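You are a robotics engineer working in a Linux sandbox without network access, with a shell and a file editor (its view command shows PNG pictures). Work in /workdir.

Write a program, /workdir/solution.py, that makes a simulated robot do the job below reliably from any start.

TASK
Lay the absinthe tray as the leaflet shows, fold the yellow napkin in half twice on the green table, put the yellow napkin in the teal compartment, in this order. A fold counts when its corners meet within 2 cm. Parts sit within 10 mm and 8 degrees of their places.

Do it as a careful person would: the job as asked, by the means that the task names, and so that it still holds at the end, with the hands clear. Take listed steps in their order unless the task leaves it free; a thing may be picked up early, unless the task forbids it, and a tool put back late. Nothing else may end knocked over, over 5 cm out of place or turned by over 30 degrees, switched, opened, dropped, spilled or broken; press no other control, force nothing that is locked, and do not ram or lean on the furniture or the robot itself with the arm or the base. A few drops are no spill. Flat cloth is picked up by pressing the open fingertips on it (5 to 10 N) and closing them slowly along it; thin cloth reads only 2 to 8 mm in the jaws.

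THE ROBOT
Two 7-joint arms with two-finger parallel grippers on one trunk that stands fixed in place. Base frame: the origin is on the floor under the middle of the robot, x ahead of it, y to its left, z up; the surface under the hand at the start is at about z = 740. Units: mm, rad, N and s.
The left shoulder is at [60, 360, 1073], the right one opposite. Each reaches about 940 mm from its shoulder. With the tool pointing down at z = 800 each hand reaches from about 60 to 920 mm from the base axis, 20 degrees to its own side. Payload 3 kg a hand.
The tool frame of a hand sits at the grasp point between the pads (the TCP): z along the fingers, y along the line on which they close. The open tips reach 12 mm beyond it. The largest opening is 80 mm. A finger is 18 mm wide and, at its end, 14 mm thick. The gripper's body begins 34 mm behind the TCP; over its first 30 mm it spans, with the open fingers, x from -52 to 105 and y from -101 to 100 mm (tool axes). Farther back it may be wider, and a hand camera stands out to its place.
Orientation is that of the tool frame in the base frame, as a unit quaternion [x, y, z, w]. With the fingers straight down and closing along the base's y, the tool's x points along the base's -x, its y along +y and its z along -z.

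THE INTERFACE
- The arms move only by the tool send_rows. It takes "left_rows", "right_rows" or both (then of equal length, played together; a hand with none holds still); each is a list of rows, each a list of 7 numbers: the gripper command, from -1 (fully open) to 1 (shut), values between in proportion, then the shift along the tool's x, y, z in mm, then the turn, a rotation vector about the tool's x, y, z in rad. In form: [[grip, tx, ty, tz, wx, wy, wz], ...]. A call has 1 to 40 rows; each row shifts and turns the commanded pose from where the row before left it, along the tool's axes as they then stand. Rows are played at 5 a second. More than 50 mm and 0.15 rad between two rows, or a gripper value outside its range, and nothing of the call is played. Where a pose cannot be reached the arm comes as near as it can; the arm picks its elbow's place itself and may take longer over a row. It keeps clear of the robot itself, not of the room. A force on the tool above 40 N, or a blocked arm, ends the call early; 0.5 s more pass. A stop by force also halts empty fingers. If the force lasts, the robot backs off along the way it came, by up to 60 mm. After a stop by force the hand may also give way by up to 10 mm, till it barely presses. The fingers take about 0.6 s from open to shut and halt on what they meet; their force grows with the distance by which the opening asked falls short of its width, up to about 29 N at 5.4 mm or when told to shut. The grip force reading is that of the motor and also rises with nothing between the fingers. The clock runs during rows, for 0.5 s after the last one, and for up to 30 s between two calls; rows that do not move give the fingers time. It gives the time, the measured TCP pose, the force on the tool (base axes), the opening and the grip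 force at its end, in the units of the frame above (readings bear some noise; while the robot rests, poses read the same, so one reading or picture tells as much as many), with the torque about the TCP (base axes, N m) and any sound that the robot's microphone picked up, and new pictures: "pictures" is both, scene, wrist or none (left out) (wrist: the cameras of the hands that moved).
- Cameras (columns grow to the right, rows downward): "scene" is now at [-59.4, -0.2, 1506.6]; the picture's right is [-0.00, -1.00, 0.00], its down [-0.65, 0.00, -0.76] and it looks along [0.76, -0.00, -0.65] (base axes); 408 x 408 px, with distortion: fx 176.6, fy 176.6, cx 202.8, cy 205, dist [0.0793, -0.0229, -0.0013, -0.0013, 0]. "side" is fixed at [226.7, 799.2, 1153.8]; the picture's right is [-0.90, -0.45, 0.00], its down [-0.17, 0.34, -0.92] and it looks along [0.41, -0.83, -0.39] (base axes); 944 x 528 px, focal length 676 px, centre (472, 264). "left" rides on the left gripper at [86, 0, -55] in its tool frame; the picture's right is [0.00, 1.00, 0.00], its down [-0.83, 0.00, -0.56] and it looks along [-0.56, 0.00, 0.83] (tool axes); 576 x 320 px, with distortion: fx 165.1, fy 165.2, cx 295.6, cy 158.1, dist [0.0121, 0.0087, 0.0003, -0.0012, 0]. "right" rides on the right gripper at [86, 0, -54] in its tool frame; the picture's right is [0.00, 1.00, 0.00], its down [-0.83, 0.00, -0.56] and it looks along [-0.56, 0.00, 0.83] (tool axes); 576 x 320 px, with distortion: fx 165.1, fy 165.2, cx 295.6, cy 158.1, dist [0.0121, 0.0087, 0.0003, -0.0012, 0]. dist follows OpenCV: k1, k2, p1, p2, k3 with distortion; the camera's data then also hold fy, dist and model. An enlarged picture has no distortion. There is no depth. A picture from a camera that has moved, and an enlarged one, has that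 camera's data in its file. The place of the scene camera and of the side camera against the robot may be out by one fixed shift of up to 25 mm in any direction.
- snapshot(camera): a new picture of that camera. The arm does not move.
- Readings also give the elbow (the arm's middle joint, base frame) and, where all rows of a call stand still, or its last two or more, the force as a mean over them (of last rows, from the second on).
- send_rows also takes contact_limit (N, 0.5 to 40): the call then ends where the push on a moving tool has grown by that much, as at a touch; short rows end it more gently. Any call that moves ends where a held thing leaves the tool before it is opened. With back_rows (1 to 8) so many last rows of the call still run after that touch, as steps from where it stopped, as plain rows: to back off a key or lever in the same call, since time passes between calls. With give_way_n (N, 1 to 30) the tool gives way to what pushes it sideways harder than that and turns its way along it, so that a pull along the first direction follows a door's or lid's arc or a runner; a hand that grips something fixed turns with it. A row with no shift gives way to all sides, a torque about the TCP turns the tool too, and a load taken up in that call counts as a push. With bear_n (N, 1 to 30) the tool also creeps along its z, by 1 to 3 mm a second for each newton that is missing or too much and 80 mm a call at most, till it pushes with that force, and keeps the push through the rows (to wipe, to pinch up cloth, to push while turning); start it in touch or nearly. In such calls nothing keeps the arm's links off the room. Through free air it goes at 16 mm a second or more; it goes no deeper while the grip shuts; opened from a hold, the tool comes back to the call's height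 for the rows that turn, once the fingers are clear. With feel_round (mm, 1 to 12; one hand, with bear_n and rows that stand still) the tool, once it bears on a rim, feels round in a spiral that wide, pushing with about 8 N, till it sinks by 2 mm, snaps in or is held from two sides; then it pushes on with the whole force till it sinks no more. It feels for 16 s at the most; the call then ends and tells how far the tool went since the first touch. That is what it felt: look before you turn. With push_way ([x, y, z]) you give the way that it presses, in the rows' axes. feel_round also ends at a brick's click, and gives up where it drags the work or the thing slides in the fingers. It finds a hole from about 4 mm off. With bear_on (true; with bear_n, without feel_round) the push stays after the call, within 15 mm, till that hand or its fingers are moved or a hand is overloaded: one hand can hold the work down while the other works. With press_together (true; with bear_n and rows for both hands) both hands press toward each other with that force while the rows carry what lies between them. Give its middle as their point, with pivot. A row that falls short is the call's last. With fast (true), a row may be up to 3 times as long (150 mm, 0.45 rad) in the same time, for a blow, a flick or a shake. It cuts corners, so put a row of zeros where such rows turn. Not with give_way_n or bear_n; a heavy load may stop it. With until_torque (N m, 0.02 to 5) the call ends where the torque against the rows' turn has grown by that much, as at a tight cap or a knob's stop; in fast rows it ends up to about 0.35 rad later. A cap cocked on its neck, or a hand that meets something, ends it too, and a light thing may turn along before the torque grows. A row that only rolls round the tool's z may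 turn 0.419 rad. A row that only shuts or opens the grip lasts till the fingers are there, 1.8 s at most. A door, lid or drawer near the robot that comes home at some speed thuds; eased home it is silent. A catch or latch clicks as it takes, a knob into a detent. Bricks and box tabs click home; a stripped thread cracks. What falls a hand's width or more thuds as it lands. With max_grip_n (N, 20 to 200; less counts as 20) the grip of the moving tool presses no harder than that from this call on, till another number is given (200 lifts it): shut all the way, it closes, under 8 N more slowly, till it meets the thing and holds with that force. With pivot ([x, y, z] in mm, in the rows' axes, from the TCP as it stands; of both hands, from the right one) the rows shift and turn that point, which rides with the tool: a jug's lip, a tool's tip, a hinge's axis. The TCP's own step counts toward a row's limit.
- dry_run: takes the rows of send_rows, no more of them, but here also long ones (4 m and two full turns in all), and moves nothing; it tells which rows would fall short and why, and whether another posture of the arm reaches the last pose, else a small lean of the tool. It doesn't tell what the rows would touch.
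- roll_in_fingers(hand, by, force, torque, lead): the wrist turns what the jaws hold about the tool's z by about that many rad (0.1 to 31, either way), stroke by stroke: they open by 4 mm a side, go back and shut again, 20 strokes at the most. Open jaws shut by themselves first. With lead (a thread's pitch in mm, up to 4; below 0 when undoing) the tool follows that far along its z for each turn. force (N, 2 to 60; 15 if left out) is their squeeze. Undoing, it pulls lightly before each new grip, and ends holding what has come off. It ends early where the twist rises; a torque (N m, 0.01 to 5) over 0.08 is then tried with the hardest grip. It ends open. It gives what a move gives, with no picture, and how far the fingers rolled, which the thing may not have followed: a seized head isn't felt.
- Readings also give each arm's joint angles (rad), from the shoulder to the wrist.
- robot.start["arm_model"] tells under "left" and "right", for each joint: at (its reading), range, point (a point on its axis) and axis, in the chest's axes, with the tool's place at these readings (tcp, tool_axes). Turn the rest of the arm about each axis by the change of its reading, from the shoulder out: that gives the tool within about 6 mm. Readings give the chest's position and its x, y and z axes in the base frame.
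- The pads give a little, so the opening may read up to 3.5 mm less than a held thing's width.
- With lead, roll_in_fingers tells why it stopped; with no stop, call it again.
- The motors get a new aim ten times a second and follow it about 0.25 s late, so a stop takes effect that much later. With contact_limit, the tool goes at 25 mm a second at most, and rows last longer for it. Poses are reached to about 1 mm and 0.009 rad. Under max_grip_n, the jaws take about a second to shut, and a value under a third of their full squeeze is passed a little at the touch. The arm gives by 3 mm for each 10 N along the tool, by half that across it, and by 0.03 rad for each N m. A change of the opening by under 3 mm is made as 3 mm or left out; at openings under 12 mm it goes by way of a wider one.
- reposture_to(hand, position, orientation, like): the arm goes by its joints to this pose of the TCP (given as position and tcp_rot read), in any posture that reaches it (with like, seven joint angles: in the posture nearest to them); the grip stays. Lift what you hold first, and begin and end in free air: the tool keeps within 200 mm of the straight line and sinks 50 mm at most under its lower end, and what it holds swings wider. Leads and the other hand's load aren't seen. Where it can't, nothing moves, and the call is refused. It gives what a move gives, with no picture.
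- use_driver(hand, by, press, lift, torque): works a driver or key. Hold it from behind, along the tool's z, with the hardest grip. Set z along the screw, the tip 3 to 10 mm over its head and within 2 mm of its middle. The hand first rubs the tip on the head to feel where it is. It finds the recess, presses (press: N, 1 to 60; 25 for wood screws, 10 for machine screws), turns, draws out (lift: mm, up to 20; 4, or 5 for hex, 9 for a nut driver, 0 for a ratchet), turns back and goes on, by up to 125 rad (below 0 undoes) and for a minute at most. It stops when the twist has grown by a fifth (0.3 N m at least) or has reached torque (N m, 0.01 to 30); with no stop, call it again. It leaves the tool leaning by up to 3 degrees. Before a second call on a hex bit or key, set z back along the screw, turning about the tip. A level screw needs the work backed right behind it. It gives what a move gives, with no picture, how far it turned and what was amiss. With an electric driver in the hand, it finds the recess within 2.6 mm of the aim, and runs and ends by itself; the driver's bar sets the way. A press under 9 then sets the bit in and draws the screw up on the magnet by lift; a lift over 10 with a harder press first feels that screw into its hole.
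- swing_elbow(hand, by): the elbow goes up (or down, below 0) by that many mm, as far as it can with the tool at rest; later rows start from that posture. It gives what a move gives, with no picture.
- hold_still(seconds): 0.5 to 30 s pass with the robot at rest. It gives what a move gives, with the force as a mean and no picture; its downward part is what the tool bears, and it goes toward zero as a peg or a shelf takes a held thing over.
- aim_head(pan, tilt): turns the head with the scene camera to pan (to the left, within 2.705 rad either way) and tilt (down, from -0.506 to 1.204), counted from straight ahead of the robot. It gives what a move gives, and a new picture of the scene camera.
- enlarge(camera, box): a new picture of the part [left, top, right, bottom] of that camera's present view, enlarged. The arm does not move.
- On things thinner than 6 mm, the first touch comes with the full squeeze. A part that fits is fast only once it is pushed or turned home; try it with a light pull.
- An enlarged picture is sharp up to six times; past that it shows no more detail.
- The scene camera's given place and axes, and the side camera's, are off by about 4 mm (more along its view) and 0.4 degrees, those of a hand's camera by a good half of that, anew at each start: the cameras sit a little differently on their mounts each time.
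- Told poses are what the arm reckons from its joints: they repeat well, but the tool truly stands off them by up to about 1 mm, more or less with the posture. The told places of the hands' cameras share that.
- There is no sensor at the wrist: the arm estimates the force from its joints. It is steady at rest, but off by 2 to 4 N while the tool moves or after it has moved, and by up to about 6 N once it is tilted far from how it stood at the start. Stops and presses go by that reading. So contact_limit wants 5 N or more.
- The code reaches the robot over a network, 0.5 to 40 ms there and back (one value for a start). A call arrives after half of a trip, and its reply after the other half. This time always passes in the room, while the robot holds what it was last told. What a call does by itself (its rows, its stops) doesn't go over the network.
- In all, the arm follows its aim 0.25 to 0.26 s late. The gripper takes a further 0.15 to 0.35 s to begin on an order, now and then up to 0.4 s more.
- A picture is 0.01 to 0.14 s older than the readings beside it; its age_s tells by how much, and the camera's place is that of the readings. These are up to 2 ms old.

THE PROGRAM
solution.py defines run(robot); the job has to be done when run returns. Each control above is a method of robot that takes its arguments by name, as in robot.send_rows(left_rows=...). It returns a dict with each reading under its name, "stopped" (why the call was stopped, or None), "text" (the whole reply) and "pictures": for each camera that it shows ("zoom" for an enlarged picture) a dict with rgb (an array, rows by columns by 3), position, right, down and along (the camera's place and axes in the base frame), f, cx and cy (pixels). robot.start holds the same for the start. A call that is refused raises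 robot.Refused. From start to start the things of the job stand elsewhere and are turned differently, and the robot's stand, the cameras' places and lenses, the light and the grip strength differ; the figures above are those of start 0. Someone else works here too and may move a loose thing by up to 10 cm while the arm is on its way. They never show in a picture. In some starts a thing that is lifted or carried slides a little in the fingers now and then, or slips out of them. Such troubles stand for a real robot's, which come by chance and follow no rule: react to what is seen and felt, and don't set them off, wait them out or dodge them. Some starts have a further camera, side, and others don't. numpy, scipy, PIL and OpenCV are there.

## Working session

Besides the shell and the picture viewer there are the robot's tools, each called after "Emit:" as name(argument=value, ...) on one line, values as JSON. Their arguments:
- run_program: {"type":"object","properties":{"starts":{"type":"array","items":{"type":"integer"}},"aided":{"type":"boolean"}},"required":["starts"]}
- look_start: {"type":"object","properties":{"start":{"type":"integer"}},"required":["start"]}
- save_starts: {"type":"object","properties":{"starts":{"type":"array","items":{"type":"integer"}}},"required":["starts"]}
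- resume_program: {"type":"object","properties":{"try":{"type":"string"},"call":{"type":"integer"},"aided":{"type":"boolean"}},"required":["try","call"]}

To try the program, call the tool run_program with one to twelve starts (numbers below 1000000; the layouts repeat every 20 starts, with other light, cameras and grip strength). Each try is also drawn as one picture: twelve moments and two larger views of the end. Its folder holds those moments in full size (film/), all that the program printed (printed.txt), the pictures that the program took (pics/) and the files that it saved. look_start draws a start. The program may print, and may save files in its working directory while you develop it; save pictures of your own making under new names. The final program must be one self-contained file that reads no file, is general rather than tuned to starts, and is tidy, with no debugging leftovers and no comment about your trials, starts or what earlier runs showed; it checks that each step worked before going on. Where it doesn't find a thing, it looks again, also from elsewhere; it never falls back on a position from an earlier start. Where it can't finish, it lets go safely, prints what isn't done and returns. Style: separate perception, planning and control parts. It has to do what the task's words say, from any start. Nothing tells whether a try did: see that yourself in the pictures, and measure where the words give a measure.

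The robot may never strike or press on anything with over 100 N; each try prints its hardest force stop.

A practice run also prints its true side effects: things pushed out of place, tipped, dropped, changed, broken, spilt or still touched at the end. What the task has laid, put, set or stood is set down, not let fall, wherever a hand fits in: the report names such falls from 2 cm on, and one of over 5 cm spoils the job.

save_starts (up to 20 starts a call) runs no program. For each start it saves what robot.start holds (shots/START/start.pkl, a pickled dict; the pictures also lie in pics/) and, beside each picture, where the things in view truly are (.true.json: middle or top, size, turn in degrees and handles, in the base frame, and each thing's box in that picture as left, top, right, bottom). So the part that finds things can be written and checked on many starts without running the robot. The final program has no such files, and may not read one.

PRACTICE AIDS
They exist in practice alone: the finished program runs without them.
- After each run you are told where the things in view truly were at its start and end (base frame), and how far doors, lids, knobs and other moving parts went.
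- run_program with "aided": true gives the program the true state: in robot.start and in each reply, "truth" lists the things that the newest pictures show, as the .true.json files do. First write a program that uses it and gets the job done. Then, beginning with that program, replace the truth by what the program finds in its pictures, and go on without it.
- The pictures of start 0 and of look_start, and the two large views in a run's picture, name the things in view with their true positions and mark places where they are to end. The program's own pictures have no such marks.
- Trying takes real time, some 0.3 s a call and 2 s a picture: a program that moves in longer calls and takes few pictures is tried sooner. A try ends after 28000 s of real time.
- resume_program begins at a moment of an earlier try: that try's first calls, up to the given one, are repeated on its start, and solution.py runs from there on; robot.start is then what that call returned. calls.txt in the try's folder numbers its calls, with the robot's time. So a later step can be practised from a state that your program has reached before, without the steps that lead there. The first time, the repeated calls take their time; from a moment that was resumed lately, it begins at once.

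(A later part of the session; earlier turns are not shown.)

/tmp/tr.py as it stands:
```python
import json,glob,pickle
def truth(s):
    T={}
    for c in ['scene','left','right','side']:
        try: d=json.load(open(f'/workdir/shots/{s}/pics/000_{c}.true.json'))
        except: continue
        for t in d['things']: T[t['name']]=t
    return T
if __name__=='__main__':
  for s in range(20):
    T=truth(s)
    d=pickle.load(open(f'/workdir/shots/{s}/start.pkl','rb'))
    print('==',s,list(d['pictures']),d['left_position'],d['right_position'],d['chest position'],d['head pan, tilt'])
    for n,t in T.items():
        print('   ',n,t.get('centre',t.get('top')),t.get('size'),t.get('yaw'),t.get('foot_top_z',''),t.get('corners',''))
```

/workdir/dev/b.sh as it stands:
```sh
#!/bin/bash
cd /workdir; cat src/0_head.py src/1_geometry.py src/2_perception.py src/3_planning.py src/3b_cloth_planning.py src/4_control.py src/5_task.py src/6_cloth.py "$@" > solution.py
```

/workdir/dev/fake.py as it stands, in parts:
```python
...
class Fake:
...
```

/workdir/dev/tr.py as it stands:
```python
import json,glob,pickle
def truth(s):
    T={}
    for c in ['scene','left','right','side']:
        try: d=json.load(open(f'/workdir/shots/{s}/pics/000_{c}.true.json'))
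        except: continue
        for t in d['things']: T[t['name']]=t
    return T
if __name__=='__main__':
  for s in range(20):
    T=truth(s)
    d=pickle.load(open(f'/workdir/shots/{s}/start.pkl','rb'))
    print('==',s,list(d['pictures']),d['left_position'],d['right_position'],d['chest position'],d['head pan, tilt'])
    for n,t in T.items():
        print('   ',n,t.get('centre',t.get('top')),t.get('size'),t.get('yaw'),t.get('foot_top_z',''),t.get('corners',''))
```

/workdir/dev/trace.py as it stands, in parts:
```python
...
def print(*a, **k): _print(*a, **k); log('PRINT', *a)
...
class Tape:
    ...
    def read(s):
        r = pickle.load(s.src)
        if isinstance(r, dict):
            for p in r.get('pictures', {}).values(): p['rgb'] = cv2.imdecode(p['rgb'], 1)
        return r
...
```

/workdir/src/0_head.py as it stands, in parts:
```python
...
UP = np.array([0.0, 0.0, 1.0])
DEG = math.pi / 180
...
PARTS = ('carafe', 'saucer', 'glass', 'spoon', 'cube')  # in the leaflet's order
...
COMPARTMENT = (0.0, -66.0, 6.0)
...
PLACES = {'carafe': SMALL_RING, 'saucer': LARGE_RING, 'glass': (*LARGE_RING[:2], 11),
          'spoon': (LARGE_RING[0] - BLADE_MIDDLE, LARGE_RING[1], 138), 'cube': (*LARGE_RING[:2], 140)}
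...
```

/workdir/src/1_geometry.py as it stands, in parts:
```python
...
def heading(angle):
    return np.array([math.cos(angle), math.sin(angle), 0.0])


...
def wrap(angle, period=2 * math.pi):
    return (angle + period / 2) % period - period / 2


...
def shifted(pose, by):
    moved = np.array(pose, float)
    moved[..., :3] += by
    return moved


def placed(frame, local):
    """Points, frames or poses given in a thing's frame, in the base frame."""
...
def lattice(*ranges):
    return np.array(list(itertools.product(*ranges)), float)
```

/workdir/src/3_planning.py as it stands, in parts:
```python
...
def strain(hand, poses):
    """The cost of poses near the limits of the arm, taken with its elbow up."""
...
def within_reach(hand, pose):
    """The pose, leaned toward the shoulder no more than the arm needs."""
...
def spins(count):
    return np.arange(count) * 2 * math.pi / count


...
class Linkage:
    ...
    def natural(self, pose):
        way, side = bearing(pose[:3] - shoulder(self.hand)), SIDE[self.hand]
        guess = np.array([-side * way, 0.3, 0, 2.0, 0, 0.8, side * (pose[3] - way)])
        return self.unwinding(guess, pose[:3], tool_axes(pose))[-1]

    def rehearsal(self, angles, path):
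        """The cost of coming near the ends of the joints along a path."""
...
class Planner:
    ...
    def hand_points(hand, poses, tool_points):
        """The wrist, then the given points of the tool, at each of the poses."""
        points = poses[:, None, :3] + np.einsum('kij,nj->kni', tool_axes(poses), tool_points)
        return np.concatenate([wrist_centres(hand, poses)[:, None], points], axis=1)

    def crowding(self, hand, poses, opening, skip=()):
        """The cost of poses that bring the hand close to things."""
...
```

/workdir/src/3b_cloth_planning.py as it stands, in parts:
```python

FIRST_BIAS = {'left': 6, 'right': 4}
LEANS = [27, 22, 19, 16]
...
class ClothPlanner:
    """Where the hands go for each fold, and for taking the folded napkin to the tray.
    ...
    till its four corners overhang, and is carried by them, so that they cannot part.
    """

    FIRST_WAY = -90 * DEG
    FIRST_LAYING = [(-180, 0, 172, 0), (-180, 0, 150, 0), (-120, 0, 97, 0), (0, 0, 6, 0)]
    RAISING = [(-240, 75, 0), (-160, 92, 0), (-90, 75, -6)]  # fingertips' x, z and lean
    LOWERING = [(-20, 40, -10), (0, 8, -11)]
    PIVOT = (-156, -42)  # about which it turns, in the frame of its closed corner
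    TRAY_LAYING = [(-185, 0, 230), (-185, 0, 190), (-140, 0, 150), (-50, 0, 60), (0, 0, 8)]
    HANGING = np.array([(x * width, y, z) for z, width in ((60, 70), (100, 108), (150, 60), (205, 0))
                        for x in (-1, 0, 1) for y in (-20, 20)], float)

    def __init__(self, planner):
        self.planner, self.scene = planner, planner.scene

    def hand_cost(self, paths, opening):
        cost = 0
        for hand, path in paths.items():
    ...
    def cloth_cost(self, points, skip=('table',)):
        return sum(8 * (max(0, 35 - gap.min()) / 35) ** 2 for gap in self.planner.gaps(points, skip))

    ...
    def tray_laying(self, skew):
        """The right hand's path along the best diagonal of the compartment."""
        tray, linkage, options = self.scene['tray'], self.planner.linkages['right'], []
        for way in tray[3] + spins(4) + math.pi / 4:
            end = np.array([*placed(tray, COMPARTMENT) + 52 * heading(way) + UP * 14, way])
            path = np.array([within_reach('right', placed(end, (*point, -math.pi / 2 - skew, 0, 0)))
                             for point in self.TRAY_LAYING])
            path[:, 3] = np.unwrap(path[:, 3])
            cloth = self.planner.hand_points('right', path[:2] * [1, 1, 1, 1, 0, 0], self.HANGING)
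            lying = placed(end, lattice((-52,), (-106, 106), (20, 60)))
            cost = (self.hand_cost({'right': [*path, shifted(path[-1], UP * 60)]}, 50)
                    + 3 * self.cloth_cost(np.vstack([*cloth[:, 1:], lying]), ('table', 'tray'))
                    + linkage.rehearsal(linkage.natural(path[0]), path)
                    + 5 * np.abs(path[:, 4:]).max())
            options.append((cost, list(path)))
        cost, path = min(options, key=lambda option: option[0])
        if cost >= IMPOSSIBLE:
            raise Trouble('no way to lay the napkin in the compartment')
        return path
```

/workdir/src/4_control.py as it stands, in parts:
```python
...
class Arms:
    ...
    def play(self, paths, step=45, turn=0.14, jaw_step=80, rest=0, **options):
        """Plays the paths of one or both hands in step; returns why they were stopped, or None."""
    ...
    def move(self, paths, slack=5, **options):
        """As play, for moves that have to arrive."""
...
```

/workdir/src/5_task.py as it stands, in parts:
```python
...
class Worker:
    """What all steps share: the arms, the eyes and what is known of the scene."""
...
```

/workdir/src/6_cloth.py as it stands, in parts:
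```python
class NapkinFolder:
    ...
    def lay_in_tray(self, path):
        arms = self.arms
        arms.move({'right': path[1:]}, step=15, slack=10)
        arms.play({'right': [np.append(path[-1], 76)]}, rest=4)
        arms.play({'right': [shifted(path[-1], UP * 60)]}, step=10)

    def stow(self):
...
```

```bash
cd /workdir; python3 - <<'E'
import re
p='src/3b_cloth_planning.py'; s=open(p).read()
s=s.replace("FIRST_BIAS = {'left': 6, 'right': 4}","FIRST_BIAS = {'left': 0, 'right': 0}")
s=s.replace("""    TRAY_LAYING = [(-185, 0, 230), (-185, 0, 190), (-140, 0, 150), (-50, 0, 60), (0, 0, 8)]
""","""    TRAY_LAYING = [(-185, 230, 0), (-185, 190, 0), (-140, 150, 7), (-50, 60, 15), (0, 24, 22),
                   (15, 39, 22), (20, 84, 22)]  # x, z and lean; the last two leave the napkin
""")
s=s.replace("""            path = np.array([within_reach('right', placed(end, (*point, -math.pi / 2 - skew, 0, 0)))
                             for point in self.TRAY_LAYING])
""","""            wanted = placed(end, [(x, 0, z, -math.pi / 2 - skew, 0, lean * DEG)
                                  for x, z, lean in self.TRAY_LAYING])
            path = np.array([within_reach('right', pose) for pose in wanted])
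""")
s=s.replace("{'right': [*path, shifted(path[-1], UP * 60)]}","{'right': path}")
s=s.replace("5 * np.abs(path[:, 4:]).max())","5 * np.abs(path - wanted)[:, 4:].max())")
open(p,'w').write(s)
p='src/6_cloth.py'; s=open(p).read()
s=s.replace("""        arms.move({'right': path[1:]}, step=15, slack=10)
        arms.play({'right': [np.append(path[-1], 76)]}, rest=4)
        arms.play({'right': [shifted(path[-1], UP * 60)]}, step=10)
""","""        arms.move({'right': path[1:-2]}, step=15, slack=10)
        arms.play({'right': [np.append(path[-3], 50)]}, rest=4)
        arms.play({'right': path[-2:]}, step=10)
""")
open(p,'w').write(s)
E
cat dev/b.sh; cat dev/fk.sh; cat dev/zs.sh; cat dev/z5.py; ls dev; bash dev/b.sh dev/trace.py; (time bash dev/fk.sh) 2>&1 | tail -30
```

```text
#!/bin/bash
cd /workdir; cat src/0_head.py src/1_geometry.py src/2_perception.py src/3_planning.py src/3b_cloth_planning.py src/4_control.py src/5_task.py src/6_cloth.py "$@" > solution.py
rm -f /tmp/fake/log.txt; export OMP_NUM_THREADS=1; cd /workdir; bash dev/b.sh dev/trace.py; (python3 dev/fake.py 0 1 2 3 4 5 6 7 8 9 > /tmp/a.txt 2>&1 & python3 dev/fake.py 10 11 12 13 14 15 16 17 18 19 >/tmp/b.txt 2>&1; wait); cat /tmp/a.txt /tmp/b.txt | awk '/SHORT/{n++; if(n>2) next} !/SHORT|looking/{n=0} !/looking/{print}' | cut -c1-220
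grep PLAN /tmp/fake/log.txt | awk '{print $(NF-1)}' | sort -n | tail -8 | xargs;  grep clamp /tmp/fake/log.txt | awk '{print $6}' | xargs; grep PLAN /tmp/fake/log.txt | awk '$5>6{print $2,$5}' | xargs
cd /workdir; date; for r in runs/$1*; do echo "${r##*start} $(grep -hE 'VARIANT' $r/log.txt | sed 's/ #.*//; s/VARIANT //') $(grep -hE "NAP (${2:-pinch|tent|folded|clamp|end})|Error|PRINT" $r/log.txt | sed 's/ #.*//; s/NAP //; s/ True centre.*//; s/ F \[.*//; s/span.*//' | tr '\n' '|' | cut -c1-${3:-420})"; done | sort -k2,2V
def setup():
    skip_tray()
aided_eyes.py
b.sh
b_aided.sh
c1.py
c2.py
c3.py
c4.py
e1.py
e10.py
e11.py
e12.py
e13.py
e14.py
e15.py
e16.py
e17.py
e18.py
e19.py
e2.py
e20.py
e21.py
e22.py
e23.py
e24.py
e25.py
e26.py
e27.py
e28.py
e29.py
e3.py
e30.py
e31.py
e32.py
e33.py
e34.py
e35.py
e36.py
e37.py
e38.py
e4.py
e5.py
e6.py
e7.py
e8.py
e9.py
f2.py
fake.py
fk.sh
geo.py
h1.py
hand.py
k1.py
lib.py
logs.py
mont.py
off.py
p1.py
pk.py
plan_test.py
prof.py
pv.py
run.sh
snap.py
stat.py
strip.py
t_cl.py
t_find.py
t_head.py
t_head2.py
t_held.py
t_sp.py
t_surv.py
t_surv2.py
tape.py
tr.py
trace.py
v1.py
wid.py
x1.py
y.py
y1.py
y2.py
y3.py
y4.py
y5.py
y6.py
ys.sh
z.py
z1.py
z2.py
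z3.py
z4.py
z5.py
z6.py
z7.py
zs.sh
8 calls 185 rows 2202 rep 22 dev 293 fold2:0.00(l6) j1/3/5 max [1.44 1.2  2.22] 11s
9 calls 144 rows 1723 rep 12 dev 5 fold1:0.36(r4) fold2:0.38(r4) stow:0.39(r4) j1/3/5 max [1.17 0.89 1.98] 11s
10 calls 136 rows 1657 rep 33 dev 10 fold1:0.33(r4) fold2:0.00(r3) stow:0.00(r7) j1/3/5 max [2.25 2.86 1.85] 6s
11 calls 164 rows 1970 rep 15 dev 6 cube:0.36(r2) fold2:0.36(l6) j1/3/5 max [1.27 0.82 2.13] 10s
12 calls 122 rows 1556 rep 31 dev 6 carafe:0.33(r4) spoon:0.36(r2) cube:0.39(r4) fold1:0.35(r4) fold2:0.35(r4) stow:0.38(r4) j1/3/5 max [1.27 1.31 1.97] 8s
13 calls 152 rows 1805 rep 26 dev 5 carafe:0.36(r4) saucer:0.23(r6) spoon:0.38(l7) fold1:0.36(r4) fold2:0.39(r4) stow:0.38(r4) j1/3/5 max [1.88 1.43 1.99] 11s
14 calls 136 rows 1685 rep 22 dev 5 carafe:0.34(r6) saucer:0.39(r7) j1/3/5 max [1.56 1.16 1.97] 7s
   SHORT fold2 left [ 1.36  0.9  -1.03  2.03 -1.97 -0.58  1.2 ] [484.17  98.75 799.8 ]
Looking again: the left hand fell short
   SHORT fold2 left [ 1.38  0.88 -1.06  2.03 -2.02 -0.58  1.24] [500.57 105.01 816.67]
   SHORT fold2 left [ 1.41  0.82 -1.15  2.11 -2.12 -0.58  1.39] [492.25 155.04 842.21]
   big reposture fold2 left [ 1.45  0.79 -1.21  2.09 -2.21 -0.58  1.47] [ 380.  540. 1050.]
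15 calls 171 rows 2075 rep 18 dev 292 cube:0.36(r2) fold2:0.00(l6) j1/3/5 max [1.45 1.21 2.21] 11s
16 calls 122 rows 1457 rep 20 dev 7 fold1:0.35(r4) fold2:0.35(r4) j1/3/5 max [1.35 1.08 1.97] 5s
Looking again: no way to lay the napkin in the compartment
Looking again: no way to lay the napkin in the compartment
Looking again: no way to lay the napkin in the compartment
Looking again: no way to lay the napkin in the compartment
Looking again: no way to lay the napkin in the compartment
Not done: putting the napkin in the teal compartment (given up after 6 tries)
17 calls 178 rows 2187 rep 34 dev 7  j1/3/5 max [1.35 0.85 2.33] 9s
18 calls 150 rows 1774 rep 23 dev 7 spoon:0.39(r4) fold2:0.31(r4) stow:0.34(r4) j1/3/5 max [1.32 0.83 1.99] 11s
19 calls 143 rows 1703 rep 17 dev 5  j1/3/5 max [1.37 0.79 1.97] 6s
3.0 3.1 3.2 3.4 4.3 4.5 4.8 5.3
lean 27 lean 27 lean 27 lean 27 lean lean 27 27 lean lean 27 27 lean 27 lean 27 lean lean 27 lean 27 lean 27 lean lean lean lean 27 lean 27 lean lean 27 lean 27 lean 27
saucer 6.1 cube 17.7 spoon 9.4 spoon 6.1 carafe 9.7 cube 12.1 cube 10.0 cube 7.8 cube 7.9 saucer 6.1

real	1m33.366s
user	2m55.635s
sys	0m0.225s
```

```bash
cd /workdir; cat /tmp/a.txt /tmp/b.txt | grep -v SHORT | cut -c1-200; cat dev/fake.py
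```

```text
0 calls 150 rows 1753 rep 20 dev 7 fold1:0.35(r4) fold2:0.38(r4) stow:0.38(r4) j1/3/5 max [1.16 0.72 2.05] 7s
1 calls 164 rows 1859 rep 22 dev 5 fold2:0.31(r4) stow:0.34(r4) j1/3/5 max [1.39 0.79 1.98] 10s
2 calls 123 rows 1559 rep 18 dev 7 saucer:0.37(r6) glass:0.38(l7) spoon:0.39(l7) j1/3/5 max [1.76 1.46 1.97] 6s
3 calls 138 rows 1703 rep 26 dev 6 carafe:0.37(r4) saucer:0.29(r6) spoon:0.28(l7) fold1:0.35(r4) fold2:0.38(r4) stow:0.38(r4) j1/3/5 max [2.02 1.44 2.05] 12s
4 calls 164 rows 1896 rep 15 dev 6 cube:0.37(r2) j1/3/5 max [1.33 0.68 2.06] 11s
5 calls 136 rows 1635 rep 16 dev 6  j1/3/5 max [1.4  0.84 1.98] 6s
Looking again: the left hand fell short
   big reposture fold2 left [ 1.45  0.76 -1.22  2.09 -2.22 -0.58  1.39] [ 380.  540. 1050.]
Looking again: no way to lay the napkin in the compartment
Looking again: no way to lay the napkin in the compartment
Looking again: no way to lay the napkin in the compartment
Looking again: no way to lay the napkin in the compartment
Looking again: no way to lay the napkin in the compartment
Not done: putting the napkin in the teal compartment (given up after 6 tries)
6 calls 195 rows 2497 rep 35 dev 291 fold2:0.00(l6) j1/3/5 max [1.6  1.33 2.22] 14s
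7 calls 131 rows 1600 rep 21 dev 9 carafe:0.38(r4) fold1:0.38(r4) fold2:0.38(l4) stow:0.16(r6) j1/3/5 max [1.7  1.46 2.33] 6s
Looking again: the left hand fell short
   big reposture fold2 left [ 1.44  0.78 -1.2   2.09 -2.22 -0.58  1.47] [ 380.  540. 1050.]
8 calls 185 rows 2202 rep 22 dev 293 fold2:0.00(l6) j1/3/5 max [1.44 1.2  2.22] 11s
9 calls 144 rows 1723 rep 12 dev 5 fold1:0.36(r4) fold2:0.38(r4) stow:0.39(r4) j1/3/5 max [1.17 0.89 1.98] 11s
10 calls 136 rows 1657 rep 33 dev 10 fold1:0.33(r4) fold2:0.00(r3) stow:0.00(r7) j1/3/5 max [2.25 2.86 1.85] 6s
11 calls 164 rows 1970 rep 15 dev 6 cube:0.36(r2) fold2:0.36(l6) j1/3/5 max [1.27 0.82 2.13] 10s
12 calls 122 rows 1556 rep 31 dev 6 carafe:0.33(r4) spoon:0.36(r2) cube:0.39(r4) fold1:0.35(r4) fold2:0.35(r4) stow:0.38(r4) j1/3/5 max [1.27 1.31 1.97] 8s
13 calls 152 rows 1805 rep 26 dev 5 carafe:0.36(r4) saucer:0.23(r6) spoon:0.38(l7) fold1:0.36(r4) fold2:0.39(r4) stow:0.38(r4) j1/3/5 max [1.88 1.43 1.99] 11s
14 calls 136 rows 1685 rep 22 dev 5 carafe:0.34(r6) saucer:0.39(r7) j1/3/5 max [1.56 1.16 1.97] 7s
Looking again: the left hand fell short
   big reposture fold2 left [ 1.45  0.79 -1.21  2.09 -2.21 -0.58  1.47] [ 380.  540. 1050.]
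15 calls 171 rows 2075 rep 18 dev 292 cube:0.36(r2) fold2:0.00(l6) j1/3/5 max [1.45 1.21 2.21] 11s
16 calls 122 rows 1457 rep 20 dev 7 fold1:0.35(r4) fold2:0.35(r4) j1/3/5 max [1.35 1.08 1.97] 5s
Looking again: no way to lay the napkin in the compartment
Looking again: no way to lay the napkin in the compartment
Looking again: no way to lay the napkin in the compartment
Looking again: no way to lay the napkin in the compartment
Looking again: no way to lay the napkin in the compartment
Not done: putting the napkin in the teal compartment (given up after 6 tries)
17 calls 178 rows 2187 rep 34 dev 7  j1/3/5 max [1.35 0.85 2.33] 9s
18 calls 150 rows 1774 rep 23 dev 7 spoon:0.39(r4) fold2:0.31(r4) stow:0.34(r4) j1/3/5 max [1.32 0.83 1.99] 11s
19 calls 143 rows 1703 rep 17 dev 5  j1/3/5 max [1.37 0.79 1.97] 6s
"""kinematic rehearsal of the whole program with a joint-level arm model"""
import sys,os,pickle,time; sys.path[:0]=['/workdir','/workdir/dev']; os.makedirs('/tmp/fake',exist_ok=True); os.chdir('/tmp/fake')
from solution import *
import solution
from tr import truth
np.set_printoptions(precision=2,suppress=True,linewidth=200)
class Chain:
    def __init__(s,m): s.at=np.array(m['at']); s.P=np.array(m['point'])+[0,0,1073]; s.A=np.array([unit(a) for a in m['axis']]); s.tcp=np.array(m['tcp'])+[0,0,1073]; s.R=np.array(m['tool_axes']).T; s.range=np.array(m['range'])
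    def fk(s,q):
        R=np.eye(3); t=np.zeros(3); P=[];A=[]
        for p,a,Ri in zip(s.P,s.A,Rotation.from_rotvec(s.A*(q-s.at)[:,None]).as_matrix()):
            P.append(R@p+t); A.append(R@a); t=t+R@(p-Ri@p); R=R@Ri
        x=R@s.tcp+t; P=np.array(P); A=np.array(A); s.pts=P
        return x,R@s.R,np.vstack([np.cross(A,x-P).T/1000,A.T])
    def step(s,q,X,RR,n=3):
        for i in range(n):
            x,R,J=s.fk(q); e=np.r_[(X-x)/1000,Rotation.from_matrix(RR@R.T).as_rotvec()]
            d=J.T@np.linalg.solve(J@J.T+1e-4*np.eye(6),e); d*=min(1,.25/max(1e-9,np.abs(d).max())); q=np.clip(q+d,*s.range.T)
        return q
class Refused(Exception): pass
class Fake:
    Refused=Refused
    def __init__(s,k):
        s.start=pickle.load(open(f'/workdir/shots/{k}/start.pkl','rb')); s.T=list(truth(k).values()); s.start['truth']=s.T; s.r=dict(s.start); s.calls=0; s.rows=0; s.rep=0; s.thick=3
        s.C={h:Chain(s.start['arm_model'][h]) for h in HANDS}; s.hist=[]; s.tag=''; s.short=0
    def put(s,h,q):
        x,R,_=s.C[h].fk(q); s.r[h+'_joint angles']=q; s.r[h+'_position']=x; s.r[h+'_tcp_rot']=Rotation.from_matrix(R).as_quat(); s.r[h+'_elbow']=s.C[h].pts[3]; s.hist.append((s.tag,h,q.copy(),x,s.C[h].pts[3].copy()))
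    def send_rows(s,**kw):
        s.calls+=1; s.r['text']=''; s.r['stopped']=None
        for h in HANDS:
            X=np.array(s.r[h+'_position']); R=Rotation.from_quat(s.r[h+'_tcp_rot']); q=np.array(s.r[h+'_joint angles'])
            for row in kw.get(h+'_rows',[]):
                assert np.linalg.norm(row[1:4])<=50 and np.linalg.norm(row[4:])<=.15,row
                for k in range(2):
                    q=s.C[h].step(q,X+R.apply(row[1:4])*(k+1)/2,(R*Rotation.from_rotvec(np.array(row[4:])*(k+1)/2)).as_matrix(),2+k)
                X=X+R.apply(row[1:4]); R=R*Rotation.from_rotvec(row[4:]); s.put(h,q); s.r[h+'_opening']=max(s.thick,40*(1-row[0])); s.rows+=1
                if np.linalg.norm(X-s.r[h+'_position'])>6: s.r['text']='fall short'; s.short+=1; print('   SHORT',s.tag,h,q,X); break
        return dict(s.r)
    def dry_run(s,**kw):
        for h in HANDS:
            X=np.array(s.r[h+'_position']); R=Rotation.from_quat(s.r[h+'_tcp_rot']); q=np.array(s.r[h+'_joint angles'])
            for row in kw.get(h+'_rows',[]):
                for k in range(8): q=s.C[h].step(q,X+R.apply(row[1:4])*(k+1)/8,(R*Rotation.from_rotvec(np.array(row[4:])*(k+1)/8)).as_matrix(),3)
                X=X+R.apply(row[1:4]); R=R*Rotation.from_rotvec(row[4:])
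                if np.linalg.norm(X-s.C[h].fk(q)[0])>2: return dict(text='fall short')
        return dict(text='')
    def reposture_to(s,hand,position,orientation,like):
        s.rep+=1; d=np.abs(np.array(like)-s.r[hand+'_joint angles']).max()
        q0=np.array(s.r[hand+'_joint angles']); q1=s.C[hand].step(np.array(like),np.array(position),Rotation.from_quat(orientation).as_matrix(),10); s.dev=max(getattr(s,'dev',0),np.linalg.norm(s.C[hand].fk((q0+q1)/2)[0]-position))
        if d>1.5: print('   big reposture',s.tag,hand,np.array(s.r[hand+'_joint angles']),np.array(position))
        s.put(hand,s.C[hand].step(np.array(like),np.array(position),Rotation.from_quat(orientation).as_matrix(),30)); return dict(s.r)
class FakeEyes:
    def __init__(s,robot,arms):
        s.robot=robot; s.scene=true_frames(robot.T); s.napkin=s.scene.pop('napkin'); s.scene.pop('napkin_c'); s.arms=arms
        s.scene.setdefault('leaflet',np.array([s.scene['table'][0]+420,0,740,0.])); s.scene.setdefault('rest',placed(s.scene['spoon'],(-19,0,-18,math.pi/2)))
    def confirm(s,n,*a,**k):
        if n in GRIPS: s.robot.thick=9.1 if n=='spoon' else sum(GRIPS[n][2:])/2; s.robot.tag=n
        return True
    def lying(s,h,folds):
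        s.robot.thick=3; s.robot.tag='fold%d'%(folds+1)
        if folds: F=s.scene['table'][0]; s.napkin=lattice((F-25,F+278),s.napkin.mean(0)[1]+np.array([72,-72]),(741,))[[0,1,3,2]]; log('lane y',s.napkin.mean(0)[1])
    def napkin_sides(s): return s.napkin
    def corner(s,h,P,way): return P
    def strip_end(s,e): return e
    def loose_tips(s,P): return np.array([P,P+[0,13.7,0]])
    def folded_napkin(s,h,way): s.robot.tag='stow' if way>2 else 'turn'; P=s.napkin.mean(0); return P+105*heading(way),P-105*heading(way)
    def napkin_in_tray(s,h): return True
    def __getattr__(s,n): return lambda *a,**k: None
solution.Eyes=FakeEyes
_p=Worker.persist
def persist(self,step,tries): _p(self,step,min(tries,14))
Worker.persist=persist
if __name__=='__main__':
  for k in (map(int,sys.argv[1:]) if sys.argv[1:] else range(20)):
    r=Fake(k); t=time.time(); solution._run(r); out={}
    for tag,h,q,x,e in r.hist:
        m=np.minimum(q-r.C[h].range[:,0],r.C[h].range[:,1]-q); m[3]+=.2; j=m.argmin()
        if m[j]<out.get(tag,(9,))[0]: out[tag]=(m[j],h[0]+str(j+1))
    print(k,'calls',r.calls,'rows',r.rows,'rep',r.rep,'dev %.0f'%getattr(r,'dev',0),' '.join('%s:%.2f(%s)'%(t_[:8].replace(' ','_'),*v) for t_,v in out.items() if v[0]<.4),'j1/3/5 max',np.abs([h[2][[0,2,4]] for h in r.hist]).max(0),'%.0fs'%(time.time()-t),flush=True)
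    pickle.dump(r.hist,open(f'h{k}.pkl','wb'))
```

```bash
cd /workdir; cat > dev/tl.py <<'E'
import sys; sys.path[:0]=['/workdir','/workdir/dev']
from fake import *
for k in range(20):
    r=Fake(k); w=Worker(r); sc=w.scene; P=w.planner
    for n in PARTS: sc[n]=placed(sc['tray'],(*PLACES[n],0))
    C=ClothPlanner(P); tray=sc['tray']; L=P.linkages['right']; print(k,'tray',tray[:2].round(),'yaw %.0f'%(tray[3]/DEG))
    for i,way in enumerate(tray[3]+spins(4)+math.pi/4):
        out=[]
        for share in (1,.7,.4,0):
            end=np.array([*placed(tray,COMPARTMENT)+52*heading(way)+UP*14,way])
            wanted=placed(end,[(x,0,z,-math.pi/2,0,lean*DEG*share) for x,z,lean in C.TRAY_LAYING])
            path=np.array([within_reach('right',p) for p in wanted]); path[:,3]=np.unwrap(path[:,3])
            cloth=P.hand_points('right',path[:2]*[1,1,1,1,0,0],C.HANGING); lying=placed(end,lattice((-52,),(-106,106),(20,60)))
            out.append('%4.0f/%4.0f/%3.0f/%2.0f/%2.0f'%(strain('right',path).max(),P.crowding('right',path,50,('table',)).max(),3*C.cloth_cost(np.vstack([*cloth[:,1:],lying]),('table','tray')),L.rehearsal(L.natural(path[0]),path),np.abs(path-wanted)[:,4:].max()/DEG))
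        print('   ',i,'%4.0f'%(wrap(way)/DEG),' | '.join(out))
E
python3 dev/tl.py
```

```text
0 tray [ 602. -323.] yaw -109
    0  -64 1006/2011/  0/44/ 0 | 1006/2009/  0/44/ 0 | 1006/1007/  0/44/ 0 | 1006/   5/  0/44/ 0
    1   26    0/1006/  0/ 0/ 0 |    0/   4/  0/ 0/ 0 |    0/   1/  0/ 0/ 0 |    0/   0/  0/ 0/ 0
    2  116    0/   1/ 99/ 0/ 0 |    0/   0/ 99/ 0/ 0 |    0/   0/ 99/ 0/ 0 |    0/   0/ 99/ 0/ 0
    3 -154    3/   1/117/ 0/ 0 |    1/   0/117/ 0/ 0 |    0/   0/117/ 0/ 0 |    0/   0/117/ 0/ 0
1 tray [ 505. -369.] yaw -168
    0 -123    1/2011/  0/44/ 0 |    0/2009/  0/44/ 0 |    0/1007/  0/ 0/ 0 |    0/   5/  0/ 0/ 0
    1  -33 1017/1006/  0/44/ 0 | 1017/   4/  0/44/ 0 | 1017/   1/  0/44/ 0 | 1017/   0/  0/44/ 0
    2   57    0/   1/ 99/ 0/ 0 |    0/   0/ 99/ 0/ 0 |    0/   0/ 99/ 0/ 0 |    0/   0/ 99/ 0/ 0
    3  147    1/   1/117/ 0/ 0 |    0/   0/117/ 0/ 0 |    0/   0/117/ 0/ 0 |    0/   0/117/ 0/ 0
2 tray [ 623. -251.] yaw 97
    0  142    0/2011/  0/ 0/ 0 |    0/2009/  0/ 0/ 0 |    0/1007/  0/ 0/ 0 |    0/   5/  0/ 0/ 0
    1 -128    0/1018/ 11/ 0/ 0 |    0/   6/ 11/ 0/ 0 |    0/   1/ 11/ 0/ 0 |    0/   0/ 11/ 0/ 0
    2  -38 1013/   1/ 99/44/ 0 | 1013/   0/ 99/44/ 0 | 1013/   0/ 99/44/ 0 | 1013/   0/ 99/44/ 0
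    3   52    0/   1/117/ 0/ 0 |    0/   0/117/ 0/ 0 |    0/   0/117/ 0/ 0 |    0/   0/117/ 0/ 0
3 tray [ 638. -368.] yaw 100
    0  145    0/2011/  0/ 0/ 0 |    0/2009/  0/ 0/ 0 |    0/1007/  0/ 0/ 0 |    0/   5/  0/ 0/ 0
    1 -125    0/1013/  0/ 0/ 0 |    0/   4/  0/ 0/ 0 |    0/   1/  0/ 0/ 0 |    0/   0/  0/ 0/ 0
    2  -35 1012/   1/ 99/44/ 0 | 1012/   0/ 99/44/ 0 | 1012/   0/ 99/44/ 0 | 1012/   0/ 99/44/ 0
    3   55    0/   1/117/ 0/ 0 |    0/   0/117/ 0/ 0 |    0/   0/117/ 0/ 0 |    0/   0/117/ 0/ 0
4 tray [ 656. -367.] yaw -104
    0  -59 1009/2011/  0/44/ 0 | 1009/2009/  0/44/ 0 | 1009/1007/  0/44/ 0 | 1009/   5/  0/44/ 0
    1   31    0/1006/  0/ 0/ 0 |    0/   4/  0/ 0/ 0 |    0/   1/  0/ 0/ 0 |    0/   0/  0/ 0/ 0
    2  121    0/   1/ 99/ 0/ 0 |    0/   0/ 99/ 0/ 0 |    0/   0/ 99/ 0/ 0 |    0/   0/ 99/ 0/ 0
    3 -149    1/   1/117/ 0/ 0 |    0/   0/117/ 0/ 0 |    0/   0/117/ 0/ 0 |    0/   0/117/ 0/ 0
5 tray [ 605. -377.] yaw -17
    0   28    0/2011/  0/ 0/ 0 |    0/2009/  0/ 0/ 0 |    0/1007/  0/ 0/ 0 |    0/   5/  0/ 0/ 0
    1  118    0/1006/  0/ 0/ 0 |    0/   4/  0/ 0/ 0 |    0/   1/  0/ 0/ 0 |    0/   0/  0/ 0/ 0
    2 -152    1/   1/ 99/ 0/ 0 |    0/   0/ 99/ 0/ 0 |    0/   0/ 99/ 0/ 0 |    0/   0/ 99/ 0/ 0
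    3  -62 1011/   1/117/44/ 0 | 1011/   0/117/44/ 0 | 1011/   0/117/44/ 0 | 1011/   0/117/44/ 0
6 tray [ 735. -216.] yaw 93
    0  138    1/2011/ 56/ 0/14 |    1/2009/ 56/ 0/14 |    1/1007/ 56/ 0/14 |    1/   5/ 56/ 0/14
    1 -132    1/3020/257/ 0/24 |    1/   6/257/ 0/24 |    2/   1/257/ 0/24 |    1/   0/257/ 0/24
    2  -42 1011/   2/104/44/15 | 1011/   2/104/44/12 | 1011/   2/104/44/ 9 | 1012/   4/104/44/ 3
    3   48    1/1007/117/ 0/23 |    2/1008/117/ 0/17 |    1/1007/117/ 0/13 |    1/1007/117/ 0/ 7
7 tray [ 583. -261.] yaw -38
    0    7    1/2011/  0/ 0/ 0 |    1/2009/  0/ 0/ 0 |    1/1007/  0/ 0/ 0 |    1/   5/  0/ 0/ 0
    1   97    0/1006/  0/ 0/ 0 |    0/   4/  0/ 0/ 0 |    0/   1/  0/ 0/ 0 |    0/   0/  0/ 0/ 0
    2 -173    3/   1/ 99/ 1/ 0 |    1/   0/ 99/ 0/ 0 |    0/   0/ 99/ 0/ 0 |    0/   0/ 99/ 0/ 0
    3  -83    2/   1/117/44/ 0 |    2/   0/117/44/ 0 |    2/   0/117/44/ 0 |    2/   0/117/ 0/ 0
8 tray [ 672. -430.] yaw -85
    0  -40 1011/2011/  0/44/ 0 | 1011/2009/  0/44/ 0 | 1011/1007/  0/44/ 0 | 1011/   5/  0/44/ 0
    1   50    0/1006/  0/ 0/ 0 |    0/   4/  0/ 0/ 0 |    0/   1/  0/ 0/ 0 |    0/   0/  0/ 0/ 0
    2  140    1/   1/ 99/ 0/ 0 |    0/   0/ 99/ 0/ 0 |    0/   0/ 99/ 0/ 0 |    0/   0/ 99/ 0/ 0
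    3 -130    0/   1/117/ 1/ 0 |    0/   0/117/ 0/ 0 |    0/   0/117/ 0/ 0 |    0/   0/117/ 0/ 0
9 tray [ 630. -337.] yaw 90
    0  135    0/2011/  2/ 0/ 0 |    0/2009/  2/ 0/ 0 |    0/1007/  2/ 0/ 0 |    0/   5/  2/ 0/ 0
    1 -135    0/1017/  6/ 0/ 0 |    0/   5/  6/ 0/ 0 |    0/   1/  6/ 0/ 0 |    0/   0/  6/ 0/ 0
    2  -45 1014/   1/ 99/44/ 0 | 1014/   0/ 99/44/ 0 | 1014/   0/ 99/44/ 0 | 1014/   0/ 99/44/ 0
    3   45    0/   1/117/ 0/ 0 |    0/   0/117/ 0/ 0 |    0/   0/117/ 0/ 0 |    0/   0/117/ 0/ 0
10 tray [ 535. -536.] yaw -81
    0  -36    4/2011/  0/ 0/ 0 |    4/2009/  0/ 0/ 0 |    4/1007/  0/ 0/ 0 |    4/   5/  0/ 1/ 0
    1   54    0/1006/  0/ 0/ 0 |    0/   4/  0/ 0/ 0 |    0/   1/  0/ 0/ 0 |    0/   0/  0/ 0/ 0
    2  144 1004/   1/ 99/ 2/ 0 |    2/   0/ 99/ 0/ 0 |    0/   0/ 99/ 0/ 0 |    0/   0/ 99/ 0/ 0
    3 -126    1/   1/117/44/ 0 |    1/   0/117/44/ 0 |    1/   0/117/ 2/ 0 |    1/   0/117/ 0/ 0
11 tray [ 773. -477.] yaw -77
    0  -32 1005/1009/  0/ 3/ 8 | 1005/2009/  0/ 3/ 0 | 1005/1007/  0/ 3/ 0 | 1005/   5/  0/ 3/ 0
    1   58    0/1006/  0/ 0/ 0 |    0/   4/  0/ 0/ 0 |    0/   1/  0/ 0/ 0 |    0/   0/  0/ 0/ 0
    2  148    2/   1/ 99/ 0/ 4 |    2/   0/ 99/ 0/ 4 |    2/   0/ 99/ 0/ 4 |    2/   0/ 99/ 0/ 4
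    3 -122    0/   1/117/ 0/ 0 |    0/   0/117/ 0/ 0 |    0/   0/117/ 0/ 0 |    0/   0/117/ 0/ 0
12 tray [ 486. -429.] yaw 130
    0  175    4/2011/  0/ 1/ 0 |    1/2009/  0/ 0/ 0 |    0/1007/  0/ 0/ 0 |    0/   5/  0/ 0/ 0
    1  -95    1/1006/  0/44/ 0 |    1/   4/  0/44/ 0 |    1/   1/  0/44/ 0 |    1/   0/  0/ 0/ 0
    2   -5    1/   1/ 99/ 0/ 0 |    1/   0/ 99/ 0/ 0 |    1/   0/ 99/ 0/ 0 |    1/   0/ 99/ 0/ 0
    3   85    0/   1/117/ 0/ 0 |    0/   0/117/ 0/ 0 |    0/   0/117/ 0/ 0 |    0/   0/117/ 0/ 0
13 tray [ 673. -414.] yaw 65
    0  110    0/2011/  0/ 0/ 0 |    0/2009/  0/ 0/ 0 |    0/1007/  0/ 0/ 0 |    0/   5/  0/ 0/ 0
    1 -160    1/2019/  0/ 0/ 7 |    1/   6/  0/ 0/ 7 |    1/   1/  0/ 0/ 7 |    1/   0/  0/ 0/ 7
    2  -70 1008/   1/ 99/44/ 0 | 1008/   0/ 99/44/ 0 | 1008/   0/ 99/44/ 0 | 1008/   0/ 99/44/ 0
    3   20    1/   0/117/ 0/ 7 |    0/   0/117/ 0/ 4 |    0/   0/117/ 0/ 0 |    0/   0/117/ 0/ 0
14 tray [ 670. -493.] yaw 170
    0 -145    0/2011/  0/ 0/ 0 |    0/2009/  0/ 0/ 0 |    0/1007/  0/ 0/ 0 |    0/   5/  0/ 0/ 0
    1  -55 1013/1006/  0/44/ 0 | 1013/   4/  0/44/ 0 | 1013/   1/  0/44/ 0 | 1013/   0/  0/44/ 0
    2   35    0/   1/ 99/ 0/ 0 |    0/   0/ 99/ 0/ 0 |    0/   0/ 99/ 0/ 0 |    0/   0/ 99/ 0/ 0
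    3  125    0/   1/117/ 0/ 0 |    0/   0/117/ 0/ 0 |    0/   0/117/ 0/ 0 |    0/   0/117/ 0/ 0
15 tray [ 714. -431.] yaw -134
    0  -89    2/2011/  0/44/ 0 |    2/2009/  0/44/ 0 |    2/1007/  0/ 2/ 0 |    2/   5/  0/ 0/ 0
    1    1    0/1006/  0/ 0/ 0 |    0/   4/  0/ 0/ 0 |    0/   1/  0/ 0/ 0 |    0/   0/  0/ 0/ 0
    2   91    0/   1/ 99/ 0/ 0 |    0/   0/ 99/ 0/ 0 |    0/   0/ 99/ 0/ 0 |    0/   0/ 99/ 0/ 0
    3 -179    1/   1/117/ 0/ 0 |    0/   0/117/ 0/ 0 |    0/   0/117/ 0/ 0 |    0/   0/117/ 0/ 0
16 tray [ 512. -321.] yaw -108
    0  -63 1006/2011/  0/44/ 0 | 1006/2009/  0/44/ 0 | 1006/1007/  0/44/ 0 | 1006/   5/  0/44/ 0
    1   27 1007/1006/  0/44/ 0 | 1007/   4/  0/44/ 0 | 1007/   1/  0/44/ 0 | 1007/   0/  0/44/ 0
    2  117    0/   1/ 99/ 0/ 0 |    0/   0/ 99/ 0/ 0 |    0/   0/ 99/ 0/ 0 |    0/   0/ 99/ 0/ 0
    3 -153 2011/   1/117/44/ 0 | 1008/   0/117/ 1/ 0 | 1005/   0/117/ 0/ 0 |    2/   0/117/ 0/ 0
17 tray [ 659. -206.] yaw 76
    0  121    0/2011/  2/ 0/ 0 |    0/2009/  2/ 0/ 0 |    0/1007/  2/ 0/ 0 |    0/   5/  2/ 0/ 0
    1 -149    0/1016/121/ 0/ 8 |    0/   4/121/ 0/ 8 |    0/   1/121/ 0/ 8 |    0/   0/121/ 0/ 8
    2  -59 1005/   2/100/44/ 0 | 1005/   0/100/44/ 0 | 1005/   0/100/44/ 0 | 1005/   1/100/ 3/ 0
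    3   31    2/2023/117/ 0/11 |    1/2019/117/ 0/ 4 |    0/2016/117/ 0/ 0 |    0/1007/117/ 0/ 0
18 tray [ 584. -408.] yaw -163
    0 -118    0/2011/  0/44/ 0 |    0/2009/  0/ 0/ 0 |    0/1007/  0/ 0/ 0 |    0/   5/  0/ 0/ 0
    1  -28 1010/1006/  0/44/ 0 | 1010/   4/  0/44/ 0 | 1010/   1/  0/44/ 0 | 1010/   0/  0/44/ 0
    2   62    0/   1/ 99/ 0/ 0 |    0/   0/ 99/ 0/ 0 |    0/   0/ 99/ 0/ 0 |    0/   0/ 99/ 0/ 0
    3  152    1/   1/117/ 0/ 0 |    0/   0/117/ 0/ 0 |    0/   0/117/ 0/ 0 |    0/   0/117/ 0/ 0
19 tray [ 637. -381.] yaw -22
    0   23    0/2011/  0/ 0/ 0 |    0/2009/  0/ 0/ 0 |    0/1007/  0/ 0/ 0 |    0/   5/  0/ 0/ 0
    1  113    0/1006/  0/ 0/ 0 |    0/   4/  0/ 0/ 0 |    0/   1/  0/ 0/ 0 |    0/   0/  0/ 0/ 0
    2 -157    1/   1/ 99/ 0/ 0 |    0/   0/ 99/ 0/ 0 |    0/   0/ 99/ 0/ 0 |    0/   0/ 99/ 0/ 0
    3  -67 1009/   1/117/44/ 0 | 1009/   0/117/44/ 0 | 1009/   0/117/44/ 0 | 1009/   0/117/44/ 0
```

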